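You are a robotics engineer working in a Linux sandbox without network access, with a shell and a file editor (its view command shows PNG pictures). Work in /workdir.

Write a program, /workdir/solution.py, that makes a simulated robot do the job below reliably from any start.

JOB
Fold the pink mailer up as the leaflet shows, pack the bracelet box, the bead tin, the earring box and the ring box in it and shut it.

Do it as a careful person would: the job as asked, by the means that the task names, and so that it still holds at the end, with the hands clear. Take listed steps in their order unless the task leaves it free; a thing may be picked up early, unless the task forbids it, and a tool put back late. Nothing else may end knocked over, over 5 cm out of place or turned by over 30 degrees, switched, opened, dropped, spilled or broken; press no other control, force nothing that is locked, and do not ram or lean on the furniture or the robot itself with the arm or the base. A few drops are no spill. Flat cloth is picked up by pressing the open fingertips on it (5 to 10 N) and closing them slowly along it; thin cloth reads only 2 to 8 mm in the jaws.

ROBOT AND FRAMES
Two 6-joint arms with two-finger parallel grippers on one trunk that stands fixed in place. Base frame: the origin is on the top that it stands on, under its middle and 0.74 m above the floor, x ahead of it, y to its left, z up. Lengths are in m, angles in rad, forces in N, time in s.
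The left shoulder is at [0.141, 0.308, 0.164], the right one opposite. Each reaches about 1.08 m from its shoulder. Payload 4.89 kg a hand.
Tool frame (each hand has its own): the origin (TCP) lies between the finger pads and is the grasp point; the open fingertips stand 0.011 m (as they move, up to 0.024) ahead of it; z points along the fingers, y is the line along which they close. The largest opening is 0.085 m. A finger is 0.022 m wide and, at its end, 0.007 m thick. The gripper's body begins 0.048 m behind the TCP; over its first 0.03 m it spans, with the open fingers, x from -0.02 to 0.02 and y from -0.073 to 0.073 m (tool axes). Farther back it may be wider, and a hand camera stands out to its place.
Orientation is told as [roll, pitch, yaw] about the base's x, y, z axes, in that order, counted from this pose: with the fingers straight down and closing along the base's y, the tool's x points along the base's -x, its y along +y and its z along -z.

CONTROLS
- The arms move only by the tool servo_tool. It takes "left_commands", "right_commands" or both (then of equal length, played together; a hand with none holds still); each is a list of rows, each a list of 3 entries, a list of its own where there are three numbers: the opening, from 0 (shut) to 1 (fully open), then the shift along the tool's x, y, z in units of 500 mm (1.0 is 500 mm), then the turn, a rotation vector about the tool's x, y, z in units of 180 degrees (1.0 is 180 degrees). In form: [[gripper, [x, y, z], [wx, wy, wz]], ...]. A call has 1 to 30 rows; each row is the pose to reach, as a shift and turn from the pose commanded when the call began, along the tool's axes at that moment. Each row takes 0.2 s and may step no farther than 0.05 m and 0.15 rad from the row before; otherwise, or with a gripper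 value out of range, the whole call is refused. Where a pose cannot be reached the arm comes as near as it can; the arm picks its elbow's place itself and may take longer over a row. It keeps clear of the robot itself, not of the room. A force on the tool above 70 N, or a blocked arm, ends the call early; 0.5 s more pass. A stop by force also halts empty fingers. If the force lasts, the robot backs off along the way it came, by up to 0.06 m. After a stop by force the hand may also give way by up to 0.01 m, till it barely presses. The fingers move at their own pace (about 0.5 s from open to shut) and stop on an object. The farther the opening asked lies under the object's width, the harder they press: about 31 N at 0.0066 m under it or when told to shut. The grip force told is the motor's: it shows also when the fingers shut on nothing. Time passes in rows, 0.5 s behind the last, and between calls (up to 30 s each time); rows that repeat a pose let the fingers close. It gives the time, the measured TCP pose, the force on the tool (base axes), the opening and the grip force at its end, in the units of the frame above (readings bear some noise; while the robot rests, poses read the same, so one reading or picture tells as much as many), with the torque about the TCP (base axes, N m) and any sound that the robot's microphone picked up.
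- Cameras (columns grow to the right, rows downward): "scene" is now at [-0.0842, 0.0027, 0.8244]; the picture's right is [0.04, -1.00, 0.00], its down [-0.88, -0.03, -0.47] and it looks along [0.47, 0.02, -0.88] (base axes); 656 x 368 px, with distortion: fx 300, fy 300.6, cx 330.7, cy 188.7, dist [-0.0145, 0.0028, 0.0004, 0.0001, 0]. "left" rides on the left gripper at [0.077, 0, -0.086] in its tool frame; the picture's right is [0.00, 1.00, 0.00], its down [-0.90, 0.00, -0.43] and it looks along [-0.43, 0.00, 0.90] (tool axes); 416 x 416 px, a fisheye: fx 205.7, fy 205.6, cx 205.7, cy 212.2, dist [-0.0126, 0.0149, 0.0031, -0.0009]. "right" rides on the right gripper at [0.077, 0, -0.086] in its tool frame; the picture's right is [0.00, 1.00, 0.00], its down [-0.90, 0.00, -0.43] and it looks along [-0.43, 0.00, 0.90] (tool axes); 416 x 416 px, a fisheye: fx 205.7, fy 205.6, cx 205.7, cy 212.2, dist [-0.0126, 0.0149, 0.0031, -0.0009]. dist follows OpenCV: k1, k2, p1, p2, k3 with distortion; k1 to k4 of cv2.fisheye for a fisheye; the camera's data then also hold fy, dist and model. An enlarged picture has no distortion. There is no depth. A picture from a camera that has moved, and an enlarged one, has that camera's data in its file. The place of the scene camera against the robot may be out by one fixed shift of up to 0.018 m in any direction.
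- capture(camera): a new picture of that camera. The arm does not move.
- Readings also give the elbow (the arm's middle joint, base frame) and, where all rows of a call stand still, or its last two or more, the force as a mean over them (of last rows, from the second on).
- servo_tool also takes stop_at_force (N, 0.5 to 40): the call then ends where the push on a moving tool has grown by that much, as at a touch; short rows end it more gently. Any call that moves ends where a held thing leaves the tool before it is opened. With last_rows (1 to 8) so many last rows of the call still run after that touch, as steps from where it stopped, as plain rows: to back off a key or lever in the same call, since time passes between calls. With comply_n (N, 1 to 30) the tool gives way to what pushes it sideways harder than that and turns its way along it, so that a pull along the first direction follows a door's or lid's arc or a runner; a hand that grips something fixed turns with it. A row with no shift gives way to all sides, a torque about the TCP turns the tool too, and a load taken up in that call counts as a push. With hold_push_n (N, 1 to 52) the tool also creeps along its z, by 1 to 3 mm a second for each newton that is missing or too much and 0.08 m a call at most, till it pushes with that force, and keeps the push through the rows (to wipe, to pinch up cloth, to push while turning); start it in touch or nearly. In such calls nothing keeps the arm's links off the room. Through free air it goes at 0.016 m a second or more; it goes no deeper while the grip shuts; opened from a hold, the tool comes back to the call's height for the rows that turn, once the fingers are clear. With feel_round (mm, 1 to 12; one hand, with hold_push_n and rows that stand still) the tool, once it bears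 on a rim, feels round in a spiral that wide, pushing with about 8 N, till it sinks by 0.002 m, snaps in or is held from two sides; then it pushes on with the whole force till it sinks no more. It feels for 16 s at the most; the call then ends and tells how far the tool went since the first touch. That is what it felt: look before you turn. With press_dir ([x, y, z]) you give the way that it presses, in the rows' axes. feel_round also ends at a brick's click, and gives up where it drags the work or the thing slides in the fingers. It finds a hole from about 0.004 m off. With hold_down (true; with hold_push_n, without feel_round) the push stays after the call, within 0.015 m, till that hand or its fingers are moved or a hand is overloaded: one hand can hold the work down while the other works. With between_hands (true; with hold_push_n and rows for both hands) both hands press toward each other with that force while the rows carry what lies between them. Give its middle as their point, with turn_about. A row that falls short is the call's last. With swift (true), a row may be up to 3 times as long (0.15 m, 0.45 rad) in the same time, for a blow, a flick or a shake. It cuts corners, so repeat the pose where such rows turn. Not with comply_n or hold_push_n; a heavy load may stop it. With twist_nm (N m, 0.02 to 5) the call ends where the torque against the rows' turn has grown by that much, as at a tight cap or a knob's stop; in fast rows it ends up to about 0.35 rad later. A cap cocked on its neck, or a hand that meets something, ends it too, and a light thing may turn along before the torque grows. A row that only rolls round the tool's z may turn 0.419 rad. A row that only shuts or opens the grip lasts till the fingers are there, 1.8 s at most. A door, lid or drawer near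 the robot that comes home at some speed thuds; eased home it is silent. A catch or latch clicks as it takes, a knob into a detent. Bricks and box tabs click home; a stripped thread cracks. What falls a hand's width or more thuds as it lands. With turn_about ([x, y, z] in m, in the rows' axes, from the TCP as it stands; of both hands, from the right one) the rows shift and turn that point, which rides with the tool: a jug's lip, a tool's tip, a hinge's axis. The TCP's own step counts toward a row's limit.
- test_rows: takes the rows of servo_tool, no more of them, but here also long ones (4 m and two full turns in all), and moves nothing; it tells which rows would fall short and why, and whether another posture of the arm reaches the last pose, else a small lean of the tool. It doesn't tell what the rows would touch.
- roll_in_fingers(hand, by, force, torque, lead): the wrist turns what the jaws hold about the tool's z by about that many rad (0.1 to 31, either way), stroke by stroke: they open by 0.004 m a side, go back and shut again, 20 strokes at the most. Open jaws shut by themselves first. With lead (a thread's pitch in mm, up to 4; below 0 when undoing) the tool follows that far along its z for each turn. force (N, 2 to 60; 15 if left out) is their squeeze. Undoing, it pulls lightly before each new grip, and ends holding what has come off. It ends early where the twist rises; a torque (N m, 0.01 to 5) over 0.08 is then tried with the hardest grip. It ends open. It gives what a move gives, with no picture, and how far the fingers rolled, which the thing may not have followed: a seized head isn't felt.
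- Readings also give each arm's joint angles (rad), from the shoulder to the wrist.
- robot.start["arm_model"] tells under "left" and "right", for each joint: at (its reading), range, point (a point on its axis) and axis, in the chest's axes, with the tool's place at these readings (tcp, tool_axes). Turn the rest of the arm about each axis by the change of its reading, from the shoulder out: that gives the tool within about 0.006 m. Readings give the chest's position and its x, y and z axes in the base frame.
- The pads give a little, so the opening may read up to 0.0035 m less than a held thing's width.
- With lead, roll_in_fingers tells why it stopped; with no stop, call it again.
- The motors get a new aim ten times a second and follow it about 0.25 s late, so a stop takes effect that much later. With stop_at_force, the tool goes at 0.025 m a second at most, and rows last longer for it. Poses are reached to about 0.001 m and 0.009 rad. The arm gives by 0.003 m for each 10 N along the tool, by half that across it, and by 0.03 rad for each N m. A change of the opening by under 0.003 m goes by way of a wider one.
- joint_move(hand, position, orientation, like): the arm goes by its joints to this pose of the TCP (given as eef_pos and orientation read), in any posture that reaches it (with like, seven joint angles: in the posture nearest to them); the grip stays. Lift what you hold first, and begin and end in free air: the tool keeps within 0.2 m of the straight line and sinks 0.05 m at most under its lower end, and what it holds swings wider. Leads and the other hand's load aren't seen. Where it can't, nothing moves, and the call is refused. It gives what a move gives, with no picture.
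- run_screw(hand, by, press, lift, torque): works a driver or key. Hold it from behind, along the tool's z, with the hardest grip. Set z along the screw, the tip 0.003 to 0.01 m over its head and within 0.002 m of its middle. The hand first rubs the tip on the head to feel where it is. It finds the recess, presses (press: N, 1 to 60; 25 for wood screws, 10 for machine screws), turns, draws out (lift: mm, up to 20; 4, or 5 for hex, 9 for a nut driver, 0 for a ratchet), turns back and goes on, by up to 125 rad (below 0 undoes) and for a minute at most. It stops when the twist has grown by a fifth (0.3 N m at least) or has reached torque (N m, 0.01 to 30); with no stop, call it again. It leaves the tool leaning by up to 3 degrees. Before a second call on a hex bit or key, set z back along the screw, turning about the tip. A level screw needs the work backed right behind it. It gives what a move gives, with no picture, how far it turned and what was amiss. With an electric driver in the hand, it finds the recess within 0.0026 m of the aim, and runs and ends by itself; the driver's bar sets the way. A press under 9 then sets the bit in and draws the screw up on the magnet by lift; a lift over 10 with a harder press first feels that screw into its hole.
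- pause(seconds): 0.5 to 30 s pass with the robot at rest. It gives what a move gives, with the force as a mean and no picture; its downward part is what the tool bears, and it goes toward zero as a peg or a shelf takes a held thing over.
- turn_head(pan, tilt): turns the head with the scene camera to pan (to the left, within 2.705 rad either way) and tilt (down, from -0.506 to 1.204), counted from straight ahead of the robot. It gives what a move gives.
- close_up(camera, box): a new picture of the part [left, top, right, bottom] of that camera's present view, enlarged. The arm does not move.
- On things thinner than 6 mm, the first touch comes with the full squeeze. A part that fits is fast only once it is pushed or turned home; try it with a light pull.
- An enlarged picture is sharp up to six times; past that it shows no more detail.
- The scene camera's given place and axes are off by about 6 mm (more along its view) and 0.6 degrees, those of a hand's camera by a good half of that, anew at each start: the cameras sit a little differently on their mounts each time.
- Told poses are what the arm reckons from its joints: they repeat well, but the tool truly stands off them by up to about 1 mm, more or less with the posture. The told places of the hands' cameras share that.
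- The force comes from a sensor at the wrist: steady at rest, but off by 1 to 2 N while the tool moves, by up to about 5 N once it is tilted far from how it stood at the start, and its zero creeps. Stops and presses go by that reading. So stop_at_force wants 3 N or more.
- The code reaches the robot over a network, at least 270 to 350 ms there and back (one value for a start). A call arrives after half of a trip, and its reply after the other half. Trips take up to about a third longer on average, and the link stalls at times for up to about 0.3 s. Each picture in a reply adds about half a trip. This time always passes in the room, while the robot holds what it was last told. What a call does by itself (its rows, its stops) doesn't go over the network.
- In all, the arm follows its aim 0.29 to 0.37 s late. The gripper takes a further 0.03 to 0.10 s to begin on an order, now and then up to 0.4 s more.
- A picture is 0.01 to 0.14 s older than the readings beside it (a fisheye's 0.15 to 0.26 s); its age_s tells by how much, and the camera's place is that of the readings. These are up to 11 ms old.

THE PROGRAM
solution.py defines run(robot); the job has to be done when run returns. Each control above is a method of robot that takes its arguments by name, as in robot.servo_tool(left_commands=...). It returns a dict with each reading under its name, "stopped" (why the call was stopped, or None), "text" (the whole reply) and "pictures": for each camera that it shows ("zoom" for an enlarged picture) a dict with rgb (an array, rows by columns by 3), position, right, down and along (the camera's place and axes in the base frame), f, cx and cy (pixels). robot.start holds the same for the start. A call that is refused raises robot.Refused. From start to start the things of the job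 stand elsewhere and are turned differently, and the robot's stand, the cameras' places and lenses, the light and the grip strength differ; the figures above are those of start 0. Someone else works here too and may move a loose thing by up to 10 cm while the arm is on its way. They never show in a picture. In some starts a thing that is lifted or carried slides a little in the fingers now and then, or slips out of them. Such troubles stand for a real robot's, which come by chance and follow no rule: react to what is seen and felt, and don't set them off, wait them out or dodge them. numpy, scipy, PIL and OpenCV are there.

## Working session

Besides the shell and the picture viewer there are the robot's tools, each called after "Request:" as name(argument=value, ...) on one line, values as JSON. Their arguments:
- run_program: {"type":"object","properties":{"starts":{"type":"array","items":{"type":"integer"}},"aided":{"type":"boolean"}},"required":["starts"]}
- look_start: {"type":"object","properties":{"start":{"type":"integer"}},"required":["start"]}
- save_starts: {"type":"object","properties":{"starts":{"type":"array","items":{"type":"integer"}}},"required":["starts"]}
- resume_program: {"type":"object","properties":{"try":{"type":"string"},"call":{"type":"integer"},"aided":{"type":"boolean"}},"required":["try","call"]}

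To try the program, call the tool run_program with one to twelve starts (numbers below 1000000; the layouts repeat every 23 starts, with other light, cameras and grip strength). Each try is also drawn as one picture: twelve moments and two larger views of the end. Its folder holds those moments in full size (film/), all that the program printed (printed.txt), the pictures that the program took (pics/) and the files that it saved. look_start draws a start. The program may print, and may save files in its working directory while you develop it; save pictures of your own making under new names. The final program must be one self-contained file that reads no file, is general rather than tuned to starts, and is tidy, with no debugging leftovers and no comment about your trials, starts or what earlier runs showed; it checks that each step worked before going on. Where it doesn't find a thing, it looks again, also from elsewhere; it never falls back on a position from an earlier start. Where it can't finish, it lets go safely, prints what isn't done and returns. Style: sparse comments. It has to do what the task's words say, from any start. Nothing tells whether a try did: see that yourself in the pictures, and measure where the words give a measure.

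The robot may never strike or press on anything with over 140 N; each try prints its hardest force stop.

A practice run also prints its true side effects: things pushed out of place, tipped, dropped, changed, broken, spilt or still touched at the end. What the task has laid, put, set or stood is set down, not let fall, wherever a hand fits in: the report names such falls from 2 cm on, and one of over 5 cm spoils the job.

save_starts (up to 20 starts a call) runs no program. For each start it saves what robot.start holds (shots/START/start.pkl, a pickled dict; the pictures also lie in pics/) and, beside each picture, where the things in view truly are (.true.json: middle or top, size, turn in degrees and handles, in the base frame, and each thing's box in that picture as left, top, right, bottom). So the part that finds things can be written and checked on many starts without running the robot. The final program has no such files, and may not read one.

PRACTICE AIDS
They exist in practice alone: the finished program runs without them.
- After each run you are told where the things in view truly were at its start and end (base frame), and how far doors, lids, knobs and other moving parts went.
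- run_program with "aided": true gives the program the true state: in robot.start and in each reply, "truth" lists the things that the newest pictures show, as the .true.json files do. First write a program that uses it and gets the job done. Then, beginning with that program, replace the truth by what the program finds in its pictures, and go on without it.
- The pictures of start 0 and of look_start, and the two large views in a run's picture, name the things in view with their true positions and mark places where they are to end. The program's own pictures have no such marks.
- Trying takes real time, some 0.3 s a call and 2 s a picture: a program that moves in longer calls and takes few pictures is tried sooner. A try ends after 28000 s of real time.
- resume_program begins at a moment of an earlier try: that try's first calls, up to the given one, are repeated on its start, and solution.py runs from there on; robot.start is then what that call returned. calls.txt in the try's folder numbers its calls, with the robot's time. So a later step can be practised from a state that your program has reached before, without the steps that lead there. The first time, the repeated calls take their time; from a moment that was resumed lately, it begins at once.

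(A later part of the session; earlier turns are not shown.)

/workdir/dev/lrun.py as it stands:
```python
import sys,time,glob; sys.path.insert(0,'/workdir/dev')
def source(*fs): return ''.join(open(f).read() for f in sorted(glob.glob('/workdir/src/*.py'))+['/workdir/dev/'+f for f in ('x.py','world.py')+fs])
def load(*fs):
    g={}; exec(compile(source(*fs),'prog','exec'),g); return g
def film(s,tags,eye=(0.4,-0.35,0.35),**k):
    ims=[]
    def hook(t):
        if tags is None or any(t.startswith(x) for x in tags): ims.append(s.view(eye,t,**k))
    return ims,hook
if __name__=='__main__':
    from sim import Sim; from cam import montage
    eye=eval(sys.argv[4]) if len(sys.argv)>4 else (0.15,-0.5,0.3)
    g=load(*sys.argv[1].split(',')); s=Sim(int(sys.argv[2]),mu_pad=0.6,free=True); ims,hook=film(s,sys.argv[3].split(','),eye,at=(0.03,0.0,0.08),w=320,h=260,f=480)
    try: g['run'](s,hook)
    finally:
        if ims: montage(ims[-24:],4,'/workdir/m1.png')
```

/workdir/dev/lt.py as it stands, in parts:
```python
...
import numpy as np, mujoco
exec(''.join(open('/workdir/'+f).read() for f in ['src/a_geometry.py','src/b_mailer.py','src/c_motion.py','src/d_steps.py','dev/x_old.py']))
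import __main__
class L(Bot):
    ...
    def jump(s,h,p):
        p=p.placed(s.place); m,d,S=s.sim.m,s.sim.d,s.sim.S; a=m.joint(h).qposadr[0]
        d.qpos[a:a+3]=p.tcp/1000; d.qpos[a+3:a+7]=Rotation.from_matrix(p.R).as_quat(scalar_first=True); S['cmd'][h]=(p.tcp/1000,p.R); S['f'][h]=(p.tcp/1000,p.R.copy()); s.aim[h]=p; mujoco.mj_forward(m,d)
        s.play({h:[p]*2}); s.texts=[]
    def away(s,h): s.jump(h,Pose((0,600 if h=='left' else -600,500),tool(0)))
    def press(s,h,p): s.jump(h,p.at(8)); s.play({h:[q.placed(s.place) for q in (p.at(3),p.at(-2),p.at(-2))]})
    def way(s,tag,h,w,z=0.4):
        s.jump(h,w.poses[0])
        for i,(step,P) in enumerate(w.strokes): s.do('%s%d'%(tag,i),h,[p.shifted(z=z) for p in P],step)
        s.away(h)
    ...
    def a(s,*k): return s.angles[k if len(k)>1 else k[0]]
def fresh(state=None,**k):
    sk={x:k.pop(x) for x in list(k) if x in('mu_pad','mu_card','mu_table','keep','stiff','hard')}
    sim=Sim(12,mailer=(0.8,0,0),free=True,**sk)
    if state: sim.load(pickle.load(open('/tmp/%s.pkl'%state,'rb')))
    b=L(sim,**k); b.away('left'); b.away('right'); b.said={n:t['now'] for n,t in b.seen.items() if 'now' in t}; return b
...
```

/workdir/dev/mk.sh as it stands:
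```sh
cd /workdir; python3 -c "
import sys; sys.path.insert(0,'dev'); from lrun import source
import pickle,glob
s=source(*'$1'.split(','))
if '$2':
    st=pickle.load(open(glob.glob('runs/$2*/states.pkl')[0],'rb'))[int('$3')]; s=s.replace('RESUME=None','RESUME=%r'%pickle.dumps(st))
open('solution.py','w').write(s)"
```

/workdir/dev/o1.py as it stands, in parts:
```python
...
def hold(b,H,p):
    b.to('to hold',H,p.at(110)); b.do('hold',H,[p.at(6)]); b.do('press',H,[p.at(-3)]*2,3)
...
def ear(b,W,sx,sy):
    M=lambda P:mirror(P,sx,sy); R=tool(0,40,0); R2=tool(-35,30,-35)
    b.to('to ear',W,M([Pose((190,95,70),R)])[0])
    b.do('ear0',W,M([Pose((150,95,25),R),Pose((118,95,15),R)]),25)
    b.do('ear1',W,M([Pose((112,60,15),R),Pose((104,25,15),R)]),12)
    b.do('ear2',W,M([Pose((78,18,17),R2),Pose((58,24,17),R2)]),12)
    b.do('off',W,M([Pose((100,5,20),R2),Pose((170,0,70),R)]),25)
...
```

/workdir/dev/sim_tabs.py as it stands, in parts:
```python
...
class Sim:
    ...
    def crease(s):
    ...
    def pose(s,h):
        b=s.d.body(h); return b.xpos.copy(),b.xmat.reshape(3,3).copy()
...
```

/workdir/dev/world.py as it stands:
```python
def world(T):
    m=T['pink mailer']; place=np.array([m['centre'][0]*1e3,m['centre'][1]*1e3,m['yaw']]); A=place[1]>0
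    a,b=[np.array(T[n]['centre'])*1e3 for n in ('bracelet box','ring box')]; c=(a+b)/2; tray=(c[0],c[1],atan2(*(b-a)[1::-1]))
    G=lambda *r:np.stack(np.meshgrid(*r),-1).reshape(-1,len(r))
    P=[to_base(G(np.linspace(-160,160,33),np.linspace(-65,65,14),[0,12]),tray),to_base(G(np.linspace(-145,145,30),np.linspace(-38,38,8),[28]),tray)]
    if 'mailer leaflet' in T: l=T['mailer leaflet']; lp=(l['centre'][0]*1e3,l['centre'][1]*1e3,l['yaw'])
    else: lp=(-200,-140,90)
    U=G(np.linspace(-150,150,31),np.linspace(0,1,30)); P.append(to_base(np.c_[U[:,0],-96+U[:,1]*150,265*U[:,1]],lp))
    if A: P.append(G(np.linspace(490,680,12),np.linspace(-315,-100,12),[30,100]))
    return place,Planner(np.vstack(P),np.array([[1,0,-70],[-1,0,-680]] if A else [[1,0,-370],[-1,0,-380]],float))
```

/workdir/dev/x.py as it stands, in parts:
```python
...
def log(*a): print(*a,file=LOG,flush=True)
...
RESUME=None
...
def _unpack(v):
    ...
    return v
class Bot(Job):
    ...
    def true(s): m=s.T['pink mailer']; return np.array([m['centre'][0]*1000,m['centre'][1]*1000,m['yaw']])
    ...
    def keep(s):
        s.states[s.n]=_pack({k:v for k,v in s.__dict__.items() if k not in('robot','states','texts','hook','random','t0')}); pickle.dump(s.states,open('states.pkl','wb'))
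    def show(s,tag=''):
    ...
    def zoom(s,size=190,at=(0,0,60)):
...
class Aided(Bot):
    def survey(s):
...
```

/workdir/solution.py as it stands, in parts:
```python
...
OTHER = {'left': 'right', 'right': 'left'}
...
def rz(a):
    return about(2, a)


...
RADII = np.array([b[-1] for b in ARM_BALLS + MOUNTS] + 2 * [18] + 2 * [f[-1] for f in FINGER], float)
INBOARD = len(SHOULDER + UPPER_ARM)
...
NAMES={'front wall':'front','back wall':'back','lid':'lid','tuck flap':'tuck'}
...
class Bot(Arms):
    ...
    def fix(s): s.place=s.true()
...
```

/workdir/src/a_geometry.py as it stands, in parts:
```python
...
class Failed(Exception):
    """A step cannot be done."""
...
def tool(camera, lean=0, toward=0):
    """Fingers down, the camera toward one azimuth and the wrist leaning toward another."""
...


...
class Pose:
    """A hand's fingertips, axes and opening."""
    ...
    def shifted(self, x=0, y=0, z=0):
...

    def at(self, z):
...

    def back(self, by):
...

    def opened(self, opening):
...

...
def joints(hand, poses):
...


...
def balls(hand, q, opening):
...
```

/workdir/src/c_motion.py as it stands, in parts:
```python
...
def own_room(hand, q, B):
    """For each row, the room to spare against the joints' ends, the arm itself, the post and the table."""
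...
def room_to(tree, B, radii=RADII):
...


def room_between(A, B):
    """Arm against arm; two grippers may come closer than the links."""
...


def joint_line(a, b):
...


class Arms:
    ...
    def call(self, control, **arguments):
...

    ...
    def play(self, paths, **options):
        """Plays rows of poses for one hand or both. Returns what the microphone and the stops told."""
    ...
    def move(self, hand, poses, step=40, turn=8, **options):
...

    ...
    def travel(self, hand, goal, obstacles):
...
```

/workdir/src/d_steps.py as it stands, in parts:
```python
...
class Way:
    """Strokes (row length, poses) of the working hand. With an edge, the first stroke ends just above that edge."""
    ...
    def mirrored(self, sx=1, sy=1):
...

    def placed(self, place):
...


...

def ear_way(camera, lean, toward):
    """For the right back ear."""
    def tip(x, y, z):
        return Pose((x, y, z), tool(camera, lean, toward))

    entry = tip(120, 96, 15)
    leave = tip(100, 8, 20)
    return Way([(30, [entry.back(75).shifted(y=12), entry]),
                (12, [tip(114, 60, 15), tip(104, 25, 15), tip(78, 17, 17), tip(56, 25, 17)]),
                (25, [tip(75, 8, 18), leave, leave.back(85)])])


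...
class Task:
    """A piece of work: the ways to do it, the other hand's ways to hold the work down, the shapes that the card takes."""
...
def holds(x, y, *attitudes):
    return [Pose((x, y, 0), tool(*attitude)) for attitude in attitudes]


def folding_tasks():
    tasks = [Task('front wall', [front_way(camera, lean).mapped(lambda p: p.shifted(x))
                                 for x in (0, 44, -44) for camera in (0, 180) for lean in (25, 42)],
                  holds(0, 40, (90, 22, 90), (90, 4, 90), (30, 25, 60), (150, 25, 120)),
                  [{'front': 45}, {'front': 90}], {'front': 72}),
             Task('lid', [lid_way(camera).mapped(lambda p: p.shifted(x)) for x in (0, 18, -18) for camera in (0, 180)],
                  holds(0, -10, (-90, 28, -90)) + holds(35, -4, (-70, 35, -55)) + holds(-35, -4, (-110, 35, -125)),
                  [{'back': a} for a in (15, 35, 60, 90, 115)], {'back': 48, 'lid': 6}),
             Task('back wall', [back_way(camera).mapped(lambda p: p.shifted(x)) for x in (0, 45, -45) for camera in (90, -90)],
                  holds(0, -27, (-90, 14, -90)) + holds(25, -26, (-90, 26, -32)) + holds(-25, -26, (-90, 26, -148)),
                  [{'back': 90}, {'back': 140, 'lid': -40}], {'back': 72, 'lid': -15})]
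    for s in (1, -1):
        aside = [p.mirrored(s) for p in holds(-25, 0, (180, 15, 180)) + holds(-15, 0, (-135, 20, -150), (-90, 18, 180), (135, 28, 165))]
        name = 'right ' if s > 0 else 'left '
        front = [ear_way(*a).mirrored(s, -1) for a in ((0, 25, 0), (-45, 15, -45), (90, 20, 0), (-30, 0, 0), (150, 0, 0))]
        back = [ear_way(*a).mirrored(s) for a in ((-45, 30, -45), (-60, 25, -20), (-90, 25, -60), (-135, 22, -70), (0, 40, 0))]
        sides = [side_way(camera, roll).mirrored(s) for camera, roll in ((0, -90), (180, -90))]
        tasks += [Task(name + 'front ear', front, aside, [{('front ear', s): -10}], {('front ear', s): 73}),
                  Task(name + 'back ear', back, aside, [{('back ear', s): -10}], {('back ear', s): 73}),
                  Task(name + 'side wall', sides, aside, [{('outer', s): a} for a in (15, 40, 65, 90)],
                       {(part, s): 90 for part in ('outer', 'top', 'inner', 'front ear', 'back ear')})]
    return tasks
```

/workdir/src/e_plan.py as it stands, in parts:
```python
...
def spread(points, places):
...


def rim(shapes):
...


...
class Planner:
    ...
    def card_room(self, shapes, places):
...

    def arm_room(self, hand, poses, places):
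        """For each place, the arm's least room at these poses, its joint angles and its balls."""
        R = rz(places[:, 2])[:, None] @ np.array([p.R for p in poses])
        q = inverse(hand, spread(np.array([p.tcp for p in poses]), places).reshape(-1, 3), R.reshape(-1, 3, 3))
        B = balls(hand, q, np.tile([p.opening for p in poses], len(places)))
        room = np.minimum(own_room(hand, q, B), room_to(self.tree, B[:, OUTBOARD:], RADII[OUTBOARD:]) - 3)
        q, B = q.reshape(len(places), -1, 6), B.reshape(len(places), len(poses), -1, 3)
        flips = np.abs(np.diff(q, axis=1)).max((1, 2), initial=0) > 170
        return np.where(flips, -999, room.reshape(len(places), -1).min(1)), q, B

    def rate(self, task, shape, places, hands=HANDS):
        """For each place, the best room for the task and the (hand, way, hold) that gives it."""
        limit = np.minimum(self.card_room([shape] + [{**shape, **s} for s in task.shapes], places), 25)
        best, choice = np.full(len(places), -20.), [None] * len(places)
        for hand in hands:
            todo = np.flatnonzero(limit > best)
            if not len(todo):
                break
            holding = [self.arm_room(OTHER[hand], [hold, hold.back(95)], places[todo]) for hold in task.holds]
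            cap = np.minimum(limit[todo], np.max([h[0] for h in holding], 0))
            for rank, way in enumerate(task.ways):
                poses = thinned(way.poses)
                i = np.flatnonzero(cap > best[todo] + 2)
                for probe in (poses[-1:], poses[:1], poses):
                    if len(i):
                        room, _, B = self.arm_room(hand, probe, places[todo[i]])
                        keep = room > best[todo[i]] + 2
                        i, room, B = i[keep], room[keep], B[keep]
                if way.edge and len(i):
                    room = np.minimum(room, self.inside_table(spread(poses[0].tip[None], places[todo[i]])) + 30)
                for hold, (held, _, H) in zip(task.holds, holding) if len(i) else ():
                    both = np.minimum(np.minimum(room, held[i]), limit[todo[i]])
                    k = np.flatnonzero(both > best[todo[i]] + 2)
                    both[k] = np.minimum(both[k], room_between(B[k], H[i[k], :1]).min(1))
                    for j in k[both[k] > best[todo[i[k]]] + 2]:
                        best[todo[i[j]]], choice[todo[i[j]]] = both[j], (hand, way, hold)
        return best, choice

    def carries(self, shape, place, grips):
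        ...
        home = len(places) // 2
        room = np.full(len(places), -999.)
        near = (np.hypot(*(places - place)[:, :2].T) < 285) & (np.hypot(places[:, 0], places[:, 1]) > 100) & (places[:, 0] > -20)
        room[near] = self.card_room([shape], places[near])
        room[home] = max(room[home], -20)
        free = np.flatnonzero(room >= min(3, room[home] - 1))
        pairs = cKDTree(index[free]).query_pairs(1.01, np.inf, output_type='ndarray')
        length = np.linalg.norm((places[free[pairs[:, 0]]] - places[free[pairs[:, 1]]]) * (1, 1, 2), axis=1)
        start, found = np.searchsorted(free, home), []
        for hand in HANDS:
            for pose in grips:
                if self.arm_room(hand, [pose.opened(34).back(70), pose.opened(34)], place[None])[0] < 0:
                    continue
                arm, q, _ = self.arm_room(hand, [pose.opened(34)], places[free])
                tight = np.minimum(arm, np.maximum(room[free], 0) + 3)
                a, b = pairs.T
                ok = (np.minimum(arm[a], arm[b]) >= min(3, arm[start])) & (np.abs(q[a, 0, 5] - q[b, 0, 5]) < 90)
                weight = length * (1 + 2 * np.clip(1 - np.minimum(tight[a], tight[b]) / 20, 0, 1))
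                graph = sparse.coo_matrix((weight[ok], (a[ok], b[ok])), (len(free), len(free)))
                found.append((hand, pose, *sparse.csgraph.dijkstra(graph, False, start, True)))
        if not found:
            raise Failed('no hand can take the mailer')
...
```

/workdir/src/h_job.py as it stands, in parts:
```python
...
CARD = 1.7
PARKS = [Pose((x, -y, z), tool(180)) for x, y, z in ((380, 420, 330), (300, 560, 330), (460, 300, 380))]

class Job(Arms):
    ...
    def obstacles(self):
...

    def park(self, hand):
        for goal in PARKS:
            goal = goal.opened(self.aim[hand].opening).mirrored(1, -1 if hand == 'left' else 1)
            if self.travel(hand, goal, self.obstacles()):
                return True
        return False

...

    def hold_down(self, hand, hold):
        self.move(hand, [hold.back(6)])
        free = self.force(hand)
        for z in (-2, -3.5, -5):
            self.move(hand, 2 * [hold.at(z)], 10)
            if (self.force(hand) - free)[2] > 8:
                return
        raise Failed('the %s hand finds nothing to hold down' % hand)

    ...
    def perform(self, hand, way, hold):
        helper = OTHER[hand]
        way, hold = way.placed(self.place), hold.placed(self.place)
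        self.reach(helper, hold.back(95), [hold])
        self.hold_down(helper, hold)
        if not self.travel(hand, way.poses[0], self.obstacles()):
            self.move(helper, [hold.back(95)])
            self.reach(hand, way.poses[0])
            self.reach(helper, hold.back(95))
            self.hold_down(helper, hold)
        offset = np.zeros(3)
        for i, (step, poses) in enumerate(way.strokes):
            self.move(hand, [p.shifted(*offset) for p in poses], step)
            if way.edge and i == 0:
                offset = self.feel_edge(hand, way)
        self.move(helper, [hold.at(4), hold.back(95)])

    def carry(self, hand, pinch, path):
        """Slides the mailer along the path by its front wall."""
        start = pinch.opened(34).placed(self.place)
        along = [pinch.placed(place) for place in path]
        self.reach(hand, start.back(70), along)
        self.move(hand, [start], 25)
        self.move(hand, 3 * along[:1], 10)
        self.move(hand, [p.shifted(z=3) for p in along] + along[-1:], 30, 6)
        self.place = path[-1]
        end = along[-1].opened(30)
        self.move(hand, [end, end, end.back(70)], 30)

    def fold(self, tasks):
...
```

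```bash
cd /workdir && python3 - <<'E'
s=open('src/d_steps.py').read()
s=s.replace('''    return [Pose((x, y, 0), tool(*attitude)) for attitude in attitudes]''','''    """Shut fingers with their lowest corner at the table's height."""
    return [Pose((x, y, np.abs(R[2, :2]) @ (11, 7)), R) for R in (tool(*attitude) for attitude in attitudes)]''')
old=s[s.index('def ear_way'):s.index('def jaw')]
s=s.replace(old,'''def ear_way(camera, lean, toward):
    """For the right back ear."""
    def tip(x, y, z):
        return Pose((x, y, z), tool(camera, lean, toward))

    return Way([(30, [tip(165, 100, 18).back(70), tip(165, 100, 18), tip(122, 98, 15)]),
                (12, [tip(116, 60, 15), tip(104, 25, 15), tip(78, 17, 17), tip(56, 25, 17)]),
                (25, [tip(75, 8, 18), tip(112, 4, 20), tip(112, 4, 20).back(80)])])


''')
open('src/d_steps.py','w').write(s)
s=open('src/h_job.py').read()
s=s.replace("self.move(hand, 2 * [hold.at(z)], 10)","self.move(hand, 2 * [hold.shifted(z=z)], 10)").replace("[hold.at(4), hold.back(95)]","[hold.back(5), hold.back(95)]").replace("hold.back(6)]","hold.back(7)]")
open('src/h_job.py','w').write(s)
s=open('dev/lt.py').read()
s=s.replace("s.jump(h,p.at(8)); s.play({h:[q.placed(s.place) for q in (p.at(3),p.at(-2),p.at(-2))]})","s.jump(h,p.back(8)); s.play({h:[q.placed(s.place) for q in (p.back(3),p.shifted(z=-2),p.shifted(z=-2))]})")
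s+='''
INV={v:k for k,v in NAMES.items()}
def setfold(b,folds):
    S=b.sim.S
    for k,r in folds.items():
        i=b.sim.names.index(INV[k]); S['rest'][i]=np.radians(r); S['top'][i]=np.radians(abs(r)/0.57+11) if r>0 else np.radians(abs(r)/0.57+11); b.sim.d.qpos[b.sim.qa[i]]=np.radians(r)
    b.sim.crease(); mujoco.mj_forward(b.sim.m,b.sim.d); b.call('pause',seconds=0.5); b.fix(); b.said={n:t['now'] for n,t in b.seen.items() if 'now' in t}
'''
open('dev/lt.py','w').write(s)
E
cat > dev/t3.py <<'E'
from lt import *
import sys
def test(kind,att,wall,other):
    b=fresh(mu_pad=0.6,quiet=True); sy=1 if kind=='back' else -1
    f={'front':wall if sy<0 else 71,'back':wall if sy>0 else 68,'lid':-15}
    if other: f[('front ear' if sy>0 else 'back ear',1)]=74
    setfold(b,f); b.press('right',holds(-25,0,(180,15,180))[0]); b.sim.peak={}; w=ear_way(*att).mirrored(1,sy); F=[0]
    b.sim.watch=lambda s:F.append(np.linalg.norm(s.S['F']['left']))
    try: b.way('e','left',w,0)
    except Failed: return 'STOP'
    b.call('pause',seconds=.5); a=b.angles; t=b.true()
    return 'e%.0f o%.0f f%.0f b%.0f l%.0f w%.0f F%.0f d%.0f'%(a[kind+' ear',1],a[('front' if sy>0 else 'back')+' ear',1],a['front'],a['back'],a['lid'],a['wing',1],max(F),np.hypot(*(t-b.place)[:2]))
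kind=sys.argv[1]
for att in eval(sys.argv[2]):
    print(kind,att,*[test(kind,att,w,o) for w,o in ((58,0),(68,1),(79,1))],sep=' | ',flush=True)
E
A="((0,40,0),(0,28,0),(180,40,0),(180,28,0),(-90,40,0),(-90,28,0),(-45,30,-45),(-45,35,-20),(-135,30,-20),(90,35,0),(0,15,0),(-90,15,0))"
dev/py dev/t3.py back "$A" > /tmp/p1.txt 2>&1 & dev/py dev/t3.py front "$A" > /tmp/p2.txt 2>&1; wait; cat /tmp/p1.txt /tmp/p2.txt
```

```text
back | (0, 40, 0) | e62 o-0 f71 b51 l-17 w-0 F2 d0 | e72 o74 f71 b62 l-17 w-0 F2 d0 | e69 o74 f71 b75 l-16 w17 F7 d3
back | (0, 28, 0) | e65 o-0 f71 b51 l-17 w-0 F2 d0 | e73 o74 f71 b62 l-17 w-0 F2 d0 | e67 o74 f71 b75 l-16 w32 F13 d6
back | (180, 40, 0) | e62 o-0 f71 b51 l-17 w-0 F2 d0 | e72 o74 f71 b62 l-17 w-0 F2 d0 | e69 o74 f71 b75 l-16 w17 F7 d3
back | (180, 28, 0) | e65 o-0 f71 b51 l-17 w-0 F2 d0 | e73 o74 f71 b62 l-17 w-0 F2 d0 | e71 o74 f71 b75 l-16 w46 F9 d2
back | (-90, 40, 0) | e73 o-0 f71 b51 l-17 w-0 F2 d0 | e73 o74 f71 b62 l-17 w-0 F2 d0 | e71 o74 f71 b75 l-16 w24 F16 d3
back | (-90, 28, 0) | e74 o-0 f71 b51 l-17 w-0 F2 d0 | e74 o74 f71 b62 l-17 w-0 F2 d0 | e73 o74 f71 b75 l-16 w-15 F9 d2
back | (-45, 30, -45) | e43 o-0 f71 b51 l-17 w-0 F13 d0 | e72 o74 f71 b62 l-17 w-0 F14 d0 | e73 o74 f71 b75 l-16 w-0 F13 d1
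back | (-45, 35, -20) | e54 o-0 f71 b51 l-17 w-0 F6 d0 | e73 o74 f71 b62 l-17 w-0 F2 d0 | e74 o74 f71 b75 l-16 w-0 F2 d0
back | (-135, 30, -20) | e69 o-0 f71 b51 l-17 w-0 F3 d0 | e70 o74 f71 b62 l-17 w-0 F4 d0 | e71 o74 f71 b75 l-16 w64 F14 d1
back | (90, 35, 0) | e73 o-0 f71 b51 l-17 w-0 F2 d0 | e74 o74 f71 b62 l-17 w-0 F2 d0 | e73 o74 f71 b76 l-4 w-20 F19 d3
back | (0, 15, 0) | e70 o-0 f71 b51 l-17 w57 F10 d2 | e71 o74 f71 b62 l-17 w59 F15 d2 | e68 o74 f71 b75 l-16 w54 F35 d18
back | (-90, 15, 0) | e71 o-0 f71 b51 l-17 w-0 F11 d0 | e72 o74 f71 b62 l-17 w48 F30 d8 | e72 o74 f71 b75 l-16 w52 F19 d3
front | (0, 40, 0) | e72 o-0 f58 b62 l-17 w-0 F2 d0 | e72 o74 f68 b62 l-17 w-0 F2 d0 | e74 o74 f79 b62 l-17 w-0 F4 d0
front | (0, 28, 0) | e72 o-0 f58 b62 l-17 w-0 F2 d0 | e73 o74 f68 b62 l-17 w-0 F2 d0 | e74 o74 f79 b62 l-17 w-0 F3 d0
front | (180, 40, 0) | e72 o-0 f58 b62 l-17 w-0 F2 d0 | e72 o74 f68 b62 l-17 w-0 F2 d0 | e74 o74 f79 b62 l-17 w-0 F4 d0
front | (180, 28, 0) | e72 o-0 f58 b62 l-17 w-0 F2 d0 | e73 o74 f68 b62 l-17 w-0 F2 d0 | e74 o74 f79 b62 l-17 w-0 F3 d0
front | (-90, 40, 0) | e73 o-0 f58 b62 l-17 w-0 F2 d0 | e74 o74 f68 b62 l-17 w-0 F2 d0 | e75 o74 f79 b62 l-17 w-0 F2 d0
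front | (-90, 28, 0) | e74 o-0 f58 b62 l-17 w-0 F2 d0 | e74 o74 f68 b62 l-17 w-0 F2 d0 | e76 o74 f79 b62 l-17 w-0 F2 d0
front | (-45, 30, -45) | e73 o-0 f58 b62 l-17 w-0 F15 d2 | e74 o74 f68 b62 l-17 w-0 F17 d2 | e78 o74 f79 b62 l-17 w-0 F19 d4
front | (-45, 35, -20) | e72 o-0 f58 b62 l-17 w-0 F2 d0 | e73 o74 f68 b62 l-17 w-0 F2 d0 | e75 o74 f79 b62 l-17 w-0 F4 d0
front | (-135, 30, -20) | e69 o-0 f58 b62 l-17 w-0 F3 d0 | e70 o74 f68 b62 l-17 w-0 F2 d0 | e72 o74 f79 b62 l-17 w-0 F2 d0
front | (90, 35, 0) | e73 o-0 f58 b62 l-17 w-0 F2 d0 | e74 o74 f68 b62 l-17 w-0 F2 d0 | e76 o74 f79 b62 l-17 w-0 F2 d0
front | (0, 15, 0) | e72 o-0 f58 b62 l-17 w-0 F5 d0 | e74 o74 f68 b62 l-17 w-0 F5 d0 | e75 o74 f79 b62 l-17 w-0 F5 d0
front | (-90, 15, 0) | e79 o-0 f58 b62 l-17 w-0 F19 d8 | e73 o74 f68 b62 l-17 w-0 F24 d23 | e34 o74 f79 b62 l-17 w-0 F26 d48
```

```bash
cd /workdir && python3 - <<'E'
s=open('src/d_steps.py').read()
a=s.index("        front = [ear_way"); b=s.index("        sides = ")
s=s[:a]+"        ears = [ear_way(*a) for a in ((-45, 35, -20), (-90, 33, 0), (0, 35, 0), (180, 35, 0), (-135, 33, -20), (90, 36, 0))]\n"+s[b:]
s=s.replace("Task(name + 'front ear', front,","Task(name + 'front ear', [way.mirrored(s, -1) for way in ears],").replace("Task(name + 'back ear', back,","Task(name + 'back ear', [way.mirrored(s) for way in ears],")
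open('src/d_steps.py','w').write(s)
E
cat > dev/r1.py <<'E'
def script(b):
    if not RESUME: b.survey()
    tasks=folding_tasks(); A=b.place[1]>0
    if A: FIXED_RADII[:]=-100
    while b.step<(1 if A else len(tasks)):
        log('==',tasks[b.step].name); b.fold(tasks[b.step:]); b.step+=1; b.keep()
    b.zoom()
E
time dev/py dev/lrun.py r1.py 12 none; cut -c1-170 log.txt | grep -v -e feel_edge -e travel -e hold_down| tail -n +54; dev/mk.sh r1.py
```

```text
    > touch left back/right inner wall
87 perform t167/50 [-3 1 1 0] riw=64 rwt=54 | l[67.5  0.  46.3] F[1.9 0.  2.9] w36
88 perform t168/50 [-3 1 1 0] rbe=89 rfe=89 riw=98 rwt=49 | l[72.2  0.  34.7] F[ 0.2 -0.   3. ] w26
89 perform t170/51 [-4 1 1 0] rfe=113 riw=90 rwt=92 | l[81.8  0.1 31. ] F[1.9 0.6 4.3] w6
    > click right
90 perform t172/51 [-4 1 1 0] rbe=90 | l[ 81.  -0. 100.] F[-0. -0. -0.] w25
91 perform t173/52 [-3 2 1 0] bw=63 | r[-43.1 -16.2  93.5] F[0. 0. 0.] w0
   place [ 285.3 -155.6   92.9]
== left front ear
95 perform t181/53 [1 0 1 0]  | l[49.6 -0.  94.6] F[-0.  0.  0.] w0
FAILED no free way for the right arm
real	0m54.947s
user	0m52.059s
sys	0m1.659s
```

```bash
cd /workdir && tail -8 log.txt | cut -c1-200; cat > dev/d2.py <<'E'
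from lrun import *
import pickle,shutil
shutil.copy('states.pkl','/tmp/states.pkl'); st=pickle.load(open('/tmp/states.pkl','rb')); g=load('r1.py'); globals().update({k:v for k,v in g.items() if not k.startswith('__')})
b=Aided.__new__(Aided); b.__dict__.update(_unpack(st[max(st)])); b.random=np.random.default_rng(0)
t=folding_tasks()[b.step]; r,c=b.planner.rate(t,b.shape,b.place[None]); h,w,hold=c[0]; print(r,h,t.ways.index(w))
goal=w.poses[0].placed(b.place); q=joints(h,[b.aim[h],goal]); print(q); B=balls(h,q,0); print(own_room(h,q,B),room_between(B,b.balls(OTHER[h])),room_to(b.obstacles(),B))
q=joint_line(*q); B=balls(h,q,0); print(own_room(h,q,B),room_between(B,b.balls(OTHER[h])),room_to(b.obstacles(),B))
E
dev/py dev/d2.py
```

```text
   place [ 285.3 -155.6   92.9]
== left front ear
92 travel t177/52 [1 0 1 0] bw=67 rbe=98 rfe=99 riw=92 | l[49.6 -0.  94.6] F[-0. -0. -0.] w0
93 hold_down t178/53 [1 0 1 0]  | l[26.8 -0.   9.6] F[-0. -0. -0.] w0
94 hold_down t179/53 [1 0 1 0]  | l[25.5  0.   4.1] F[ 0.4  0.  11.7] w0
95 perform t181/53 [1 0 1 0]  | l[49.6 -0.  94.6] F[-0.  0.  0.] w0
96 travel t184/54 [1 0 1 0]  | l[ 570.1 -123.7  330. ] F[-0.  0.  0.] w0
FAILED no free way for the right arm
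[6.] right 5
[[   2.8  -17.8  139.7  111.7   72.7 -136.3]
 [ -37.2   -8.2  138.3  105.    63.3  133.8]]
[62. 62.] [348.6 361.8] [ 23.7 -28.9]
[62. 62. 62. 62. 62. 62. 62. 62. 62. 62. 62. 62. 62. 62. 62. 62. 62. 62. 62. 62. 62. 62. 62. 62. 62. 62. 62. 62. 62. 62. 62. 62. 62. 62. 62. 62. 62. 62. 62. 62. 62. 62. 62. 62. 62. 62. 62. 62. 62.
 62.] [348.6 346.6 344.6 342.7 340.9 339.1 337.5 336.  334.6 333.3 332.1 330.9 329.9 329.  328.2 327.5 326.9 326.4 326.  325.7 325.5 325.4 325.4 325.6 325.8 326.1 326.5 327.1 327.7 328.4 329.3 330.2 331.2
 332.3 333.5 334.8 336.2 337.7 339.3 340.9 342.7 344.5 346.4 348.3 350.4 352.5 354.7 357.  359.3 361.8] [ 23.7  21.7  19.8  17.9  16.   14.1  12.3  10.5   8.7   6.8   4.9   3.1   1.3  -0.4  -2.1  -3.7  -5.3  -6.8  -8.2  -9.6 -10.8 -12.  -13.  -14.  -14.8 -15.5 -16.1 -16.6 -17.1 -17.6 -18.  -18.2 -18.3
 -18.3 -18.1 -18.5 -19.7 -20.7 -21.7 -22.8 -23.9 -24.8 -25.6 -26.3 -26.8 -27.1 -27.8 -28.3 -28.7 -28.9]
```

```bash
cd /workdir && python3 - <<'E'
s=open('src/e_plan.py').read()
s=s.replace('''    def arm_room(self, hand, poses, places):''','''    def arm_room(self, hand, poses, places, card):''')
s=s.replace('''        flips = np.abs(np.diff(q, axis=1)).max((1, 2), initial=0) > 170
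        return np.where(flips, -999, room.reshape(len(places), -1).min(1)), q, B
''','''        flips = np.abs(np.diff(q, axis=1)).max((1, 2), initial=0) > 170
        room = np.where(flips, -999, room.reshape(len(places), -1).min(1))
        ok = room > -20
        local = (B[ok, :, :INBOARD] - (places[ok] * (1, 1, 0))[:, None, None]) @ rz(places[ok, 2])[:, None]
        room[ok] = np.minimum(room[ok], room_to(card, local, RADII[:INBOARD]).min(1))
        return room, q, B
''')
s=s.replace('''        limit = np.minimum(self.card_room([shape] + [{**shape, **s} for s in task.shapes], places), 25)
''','''        shapes = [shape] + [{**shape, **s} for s in task.shapes]
        limit, card = np.minimum(self.card_room(shapes, places), 25), cKDTree(rim(shapes))
''')
s=s.replace("hold.back(95)], places[todo])","hold.back(95)], places[todo], card)").replace("probe, places[todo[i]])","probe, places[todo[i]], card)")
s=s.replace("start, found = np.searchsorted(free, home), []","start, found, card = np.searchsorted(free, home), [], cKDTree(rim([shape]))")
s=s.replace("pose.opened(34)], place[None])[0] < 0","pose.opened(34)], place[None], card)[0] < 0").replace("[pose.opened(34)], places[free])","[pose.opened(34)], places[free], card)")
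open('src/e_plan.py','w').write(s)
s=open('src/h_job.py').read()
a=s.index("    def park(self"); b=s.index("    def hold_down")
s=s[:a]+'''    def park(self, hand, needed=None, places=()):
        """Goes to a pose that is clear of the other arm's needed balls and of the mailer at these places."""
        card = cKDTree(spread(rim([self.shape]), np.array([self.place, *places])).reshape(-1, 3))

        def room(pose):
            B = balls(hand, joints(hand, [pose]), pose.opening)
            return min(room_to(card, B)[0], 30 if needed is None else room_between(needed, B).min(), 30)

        if needed is not None and room(self.aim[hand]) > 12:
            return True
        goals = [goal.opened(self.aim[hand].opening).mirrored(1, -1 if hand == 'left' else 1) for goal in PARKS]
        return any(self.travel(hand, goal, self.obstacles()) for goal in sorted(goals, key=room, reverse=True))

    def reach(self, hand, goal, work=(), places=()):
        """Goes to the goal. The other arm makes way for that and for the poses of the work."""
        poses = [goal, *work]
        needed = balls(hand, joints(hand, poses), np.array([p.opening for p in poses]))
        if self.park(OTHER[hand], needed, places) and self.travel(hand, goal, self.obstacles()):
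            return
        if not self.park(OTHER[hand]):
            self.park(hand)
            self.park(OTHER[hand])
        if not self.travel(hand, goal, self.obstacles()):
            raise Failed('no free way for the %s arm' % hand)

'''+s[b:]
s=s.replace("start.back(70), along)","start.back(70), along, path)").replace("((380, 420, 330), (300, 560, 330), (460, 300, 380))","((380, 420, 330), (300, 560, 330), (460, 300, 380), (450, 150, 420))")
open('src/h_job.py','w').write(s)
E
time dev/py dev/lrun.py r1.py 12 none; cut -c1-170 log.txt | grep -v -e feel_edge -e travel -e hold_down| tail -n +58; dev/mk.sh r1.py
```

```text
    > click right
89 perform t167/52 [-3 1 1 0]  | l[ 80.9  -0.  100. ] F[-0. -0.  0.] w25
90 perform t168/52 [-3 1 1 0]  | r[-49.6   0.   94.6] F[0. 0. 0.] w0
   place [ 306.5 -115.5   93.4]
== left front ear
95 perform t179/54 [-0 0 1 0]  | r[-122.  -98.   15.] F[0. 0. 0.] w0
96 perform t183/55 [0 0 1 0] lfe=142 | r[-56.2 -24.9  17.3] F[-0.9  0.6  0.8] w0
    > touch left front ear/right back
97 perform t185/55 [0 0 1 0] lfe=75 | r[-155.6   -4.    87.1] F[-0. -0. -0.] w0
    > touch left front ear/right back
98 perform t187/56 [0 0 1 0]  | l[49.6 -0.  94.6] F[-0. -0.  0.] w0
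   place [ 306.3 -115.3   93.4]
== left back ear
101 carry t192/71 [0 0 1 0]  | l[  0.  -64.6  27.5] F[-0. -0.  0.] w34
102 carry t194/71 [0 -0 1 0]  | l[  0.  -64.7  27.5] F[ 0.  -0.4  0.1] w1
103 carry t196/71 [43 38 1 30]  | l[ 74.6 -18.5  27.5] F[ 0.2 -0.3  0.1] w1
104 carry t198/72 [0 -0 1 0]  | l[  0.  -86.3  94.1] F[-0. -0.  0.] w30
   place [266.2 -75.1 123.4]
109 perform t208/73 [0 0 1 -0] bw=62 | r[-122.1   98.    15. ] F[-0.5 -0.1 -0. ] w0
    > touch left lid wing/right outer
110 perform t211/74 [0 0 1 -0] bw=69 lbe=134 lfe=80 | r[-56.3  24.9  17.3] F[-1.2 -0.6  0.7] w0
    > touch left back ear/right back, left back ear/right heel, left front ear/right heel, left front ear/right outer, left lid wing/right outer
111 perform t213/75 [0 -0 1 0] lbe=70 lfe=75 | r[-152.9  -10.9   87.1] F[-0. -0.  0.] w0
    > touch left back ear/right back, left front ear/right heel, left front ear/right outer
112 perform t215/75 [0 0 1 0]  | l[49.6 -0.  94.6] F[-0. -0.  0.] w0
   place [266.  -74.8 123.5]
== left side wall
    > touch left outer/right inner wall, left outer/right wall top
    > touch left outer/right inner wall, left outer/right wall top
117 perform t223/77 [1 0 1 -0]  | r[-214.3    0.6    5. ] F[-0. -0.  0.] w51
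    > touch left outer/right inner wall, left outer/right wall top
    > touch left outer/right inner wall, left outer/right wall top
    > touch left outer/right inner wall, left outer/right wall top
    > touch left outer/right inner wall, left outer/right wall top
    > touch left outer/right inner wall, left outer/right wall top
    > touch left outer/right inner wall, left outer/right wall top
    > touch left outer/right inner wall, left outer/right wall top
    > touch left outer/right inner wall, left outer/right wall top
    > touch left outer/right inner wall, left outer/right wall top
    > touch left outer/right inner wall, left outer/right wall top
    > touch left outer/right inner wall, left outer/right wall top
    > touch left outer/right inner wall, left outer/right wall top
    > touch left outer/right inner wall, left outer/right wall top
130 perform t240/79 [4 0 1 -0] liw=8 low=15 lwt=8 rfe=99 | r[-205.4   -0.6   33.8] F[-1.2 -0.  -0. ] w51
    > touch left outer/right wall top
131 perform t241/80 [5 1 1 0] low=43 | r[-167.4   -0.6   73.1] F[-0.3  0.  -0.5] w51
132 perform t244/80 [5 1 1 0] bw=64 fw=68 lbe=86 lfe=86 low=83 | r[-94.5   0.  103.3] F[-0.8  0.1 -0.3] w51
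133 perform t248/81 [6 2 1 1]  | r[-114.6    0.    94.5] F[-0.7  0.1 -0.2] w50
    > touch left inner wall/right back
134 perform t250/81 [6 2 1 1] lbe=91 lfe=91 liw=31 low=89 lwt=49 | r[-64.1   0.   63.7] F[-1.4  0.1  1.6] w42
    > touch left inner wall/right back
135 perform t251/82 [7 2 1 1] lbe=88 lfe=88 liw=66 low=87 lwt=54 | r[-64.4   0.   45.8] F[-1.3  0.1  1.1] w36
136 perform t253/82 [6 2 1 2] liw=100 lwt=48 | r[-68.9   0.   34.5] F[2.  0.2 1.8] w25
137 perform t254/82 [7 1 1 0] lfe=90 liw=93 lwt=88 | r[-78.7   0.2  31. ] F[-4.9  1.4  1.9] w5
    > click left
138 perform t256/83 [7 1 1 1] bw=62 liw=90 lwt=84 | r[-78.1   0.  100.1] F[0. 0. 0.] w25
139 perform t258/83 [6 8 1 2]  | l[ 43.1 -16.2  93.5] F[-0.  0.  0.] w0
   place [256.  -73.9 125.3]
real	1m24.284s
user	1m19.828s
sys	0m2.967s
```

Request:
run_program(starts=[7,12], aided=true)

```text
start 7: the program ran to its end; ended at 44 s after 19 calls; force stops 0; side effects: none; picture: runs/020_start7/film.png
truly, at the start (base frame, m): pink mailer middle [0.043, 0.153, 0.001], turned -78.0 degrees; bracelet box middle [0.212, -0.079, 0.016], turned 18.0 degrees; pink mailer inside top [0.047, 0.154, 0.002], turned -78.0 degrees; bead tin middle [0.238, -0.151, 0.017], turned 15.0 degrees; earring box middle [0.265, -0.227, 0.017], turned 24.0 degrees; ring box middle [0.292, -0.302, 0.017], turned 16.0 degrees; mailer leaflet middle [0.459, 0.148, 0.133], turned -91.0 degrees; purple beaded t-shirt middle [0.584, -0.201, 0.034], its own corners (two of the hem, then the upper outer ends) [[0.505, -0.209, 0.001], [0.576, -0.197, 0.001], [0.633, -0.299, 0.001], [0.529, -0.125, 0.001]], the middle of its top edge [0.671, -0.225, 0.008], 20% lying open; pink mailer tuck flap middle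 [0.293, 0.205, 0.001], turned to -0.0 degrees (shut 90.0, open 0.0); pink mailer right lid wing middle [0.234, 0.09, 0.001], turned to 0.0 degrees (shut 90.0, open 0.0)
truly, at the end (base frame, m): pink mailer middle [0.047, 0.154, 0.001], turned -79.0 degrees; bracelet box middle [0.212, -0.079, 0.016], turned 18.0 degrees; pink mailer inside top [0.051, 0.155, 0.002], turned -79.0 degrees; bead tin middle [0.238, -0.151, 0.017], turned 15.0 degrees; earring box middle [0.265, -0.227, 0.017], turned 24.0 degrees; ring box middle [0.292, -0.302, 0.017], turned 16.0 degrees; pink mailer front wall middle [-0.038, 0.138, 0.004], turned to 6.3 degrees (shut 90.0, open 0.0); pink mailer back wall middle [0.132, 0.171, 0.001], turned to 0.0 degrees (shut 90.0, open 0.0); pink mailer lid middle [0.216, 0.188, 0.001], turned to -0.0 degrees (shut 90.0, open 0.0); pink mailer right front ear middle [-0.016, 0.032, 0.004], turned to -0.3 degrees (shut 90.0, open 0.0); pink mailer left back ear middle [0.11, 0.277, 0.001], turned to 0.1 degrees (shut 90.0, open 0.0); pink mailer left front ear middle [-0.058, 0.244, 0.004], turned to 0.0 degrees (shut 90.0, open 0.0); pink mailer right back ear middle [0.151, 0.065, 0.001], turned to 0.0 degrees (shut 90.0, open 0.0); pink mailer left lid wing middle [0.198, 0.287, 0.001], turned to 0.0 degrees (shut 90.0, open 0.0); pink mailer right lid wing middle [0.237, 0.089, 0.001], turned to 0.0 degrees (shut 90.0, open 0.0); pink mailer left outer wall middle [0.024, 0.269, 0.001], turned to 0.0 degrees (shut 90.0, open 0.0)
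truly, parts that move: pink mailer tuck flap turns from 90 (shut) to 0 (open) degrees: -0 at the start, -0 to -0 on the way, -0 at the end; pink mailer right lid wing turns from 90 (shut) to 0 (open) degrees: 0 at the start, 0 to 0 on the way, 0 at the end; pink mailer right back ear turns from 90 (shut) to 0 (open) degrees: 0 at the start, 0 to 0 on the way, 0 at the end; pink mailer lid turns from 90 (shut) to 0 (open) degrees: -0 at the start, -0.1 to -0 on the way, -0 at the end; pink mailer back wall turns from 90 (shut) to 0 (open) degrees: -0 at the start, -0 to 0.1 on the way, 0 at the end; pink mailer right inner wall turns from 90 (shut) to 0 (open) degrees: 0 at the start, 0 to 0 on the way, 0 at the end; pink mailer right outer wall turns from 90 (shut) to 0 (open) degrees: -0 at the start, -0 to 0.1 on the way, 0.1 at the end; pink mailer left back ear turns from 90 (shut) to 0 (open) degrees: 0 at the start, 0 to 0.1 on the way, 0.1 at the end

start 12: the program ran to its end; ended at 236 s after 93 calls; force stops 0; side effects: order box left dust is still touched; picture: runs/020_start12/film.png
truly, at the start (base frame, m): pink mailer middle [0.247, -0.132, 0.001], turned 93.0 degrees; bracelet box middle [0.273, 0.222, 0.016], turned -104.0 degrees; pink mailer inside top [0.243, -0.133, 0.002], turned 93.0 degrees; bead tin middle [0.198, 0.238, 0.017], turned -107.0 degrees; earring box middle [0.12, 0.255, 0.017], turned -98.0 degrees; ring box middle [0.042, 0.273, 0.017], turned -106.0 degrees; pink mailer right front ear middle [0.327, -0.02, 0.001], turned to -0.0 degrees (shut 90.0, open 0.0); pink mailer front wall middle [0.334, -0.128, 0.001], turned to 0.0 degrees (shut 90.0, open 0.0); pink mailer right outer wall middle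 [0.242, -0.016, 0.001], turned to -0.0 degrees (shut 90.0, open 0.0); pink mailer right wall top middle [0.24, 0.018, 0.001], turned to 0.0 degrees (shut 90.0, open 0.0); pink mailer left front ear middle [0.338, -0.236, 0.001], turned to -0.0 degrees (shut 90.0, open 0.0); pink mailer right inner wall middle [0.239, 0.051, 0.001], turned to 0.0 degrees (shut 90.0, open 0.0); pink mailer left outer wall middle [0.253, -0.249, 0.001], turned to -0.0 degrees (shut 90.0, open 0.0); pink mailer right back ear middle [0.157, -0.028, 0.001], turned to 0.0 degrees (shut 90.0, open 0.0); pink mailer back wall middle [0.16, -0.137, 0.001], turned to -0.0 degrees (shut 90.0, open 0.0); pink mailer left wall top middle [0.255, -0.283, 0.001], turned to 0.0 degrees (shut 90.0, open 0.0)
truly, at the end (base frame, m): pink mailer middle [0.29, -0.35, 0.005], turned 35.0 degrees; bracelet box middle [0.273, 0.222, 0.016], turned -104.0 degrees; pink mailer inside top [0.288, -0.347, 0.005], turned 35.0 degrees; bead tin middle [0.198, 0.238, 0.017], turned -107.0 degrees; earring box middle [0.12, 0.255, 0.017], turned -98.0 degrees; ring box middle [0.042, 0.273, 0.017], turned -106.0 degrees; pink mailer right lid wing middle [0.285, -0.168, 0.067], turned to 0.1 degrees (shut 90.0, open 0.0); pink mailer right back ear middle [0.329, -0.248, 0.038], turned to 71.1 degrees (shut 90.0, open 0.0); pink mailer tuck flap middle [0.159, -0.165, 0.099], turned to -0.6 degrees (shut 90.0, open 0.0); pink mailer right inner wall middle [0.41, -0.259, 0.077], turned to 1.4 degrees (shut 90.0, open 0.0); pink mailer lid middle [0.203, -0.227, 0.066], turned to -19.9 degrees (shut 90.0, open 0.0); pink mailer right wall top middle [0.394, -0.273, 0.052], turned to 1.3 degrees (shut 90.0,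 open 0.0); pink mailer right outer wall middle [0.376, -0.287, 0.028], turned to 47.4 degrees (shut 90.0, open 0.0); pink mailer back wall middle [0.245, -0.286, 0.023], turned to 47.5 degrees (shut 90.0, open 0.0); pink mailer right front ear middle [0.392, -0.336, 0.045], turned to 72.5 degrees (shut 90.0, open 0.0); pink mailer left lid wing middle [0.12, -0.284, 0.066], turned to -1.4 degrees (shut 90.0, open 0.0)
truly, parts that move: pink mailer right front ear turns from 90 (shut) to 0 (open) degrees: -0 at the start, -1.4 to 139.8 on the way, 72.5 at the end; pink mailer front wall turns from 90 (shut) to 0 (open) degrees: 0 at the start, 0 to 137.9 on the way, 60.6 at the end; pink mailer right outer wall turns from 90 (shut) to 0 (open) degrees: -0 at the start, -0 to 111.6 on the way, 47.4 at the end; pink mailer right wall top turns from 90 (shut) to 0 (open) degrees: 0 at the start, 0 to 11.2 on the way, 1.3 at the end; pink mailer left front ear turns from 90 (shut) to 0 (open) degrees: -0 at the start, -1.4 to -0 on the way, -1.2 at the end; pink mailer right inner wall turns from 90 (shut) to 0 (open) degrees: 0 at the start, 0 to 10.6 on the way, 1.4 at the end; pink mailer left outer wall turns from 90 (shut) to 0 (open) degrees: -0 at the start, -0 to 0.4 on the way, 0 at the end; pink mailer right back ear turns from 90 (shut) to 0 (open) degrees: 0 at the start, -3.9 to 139.5 on the way, 71.1 at the end
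```

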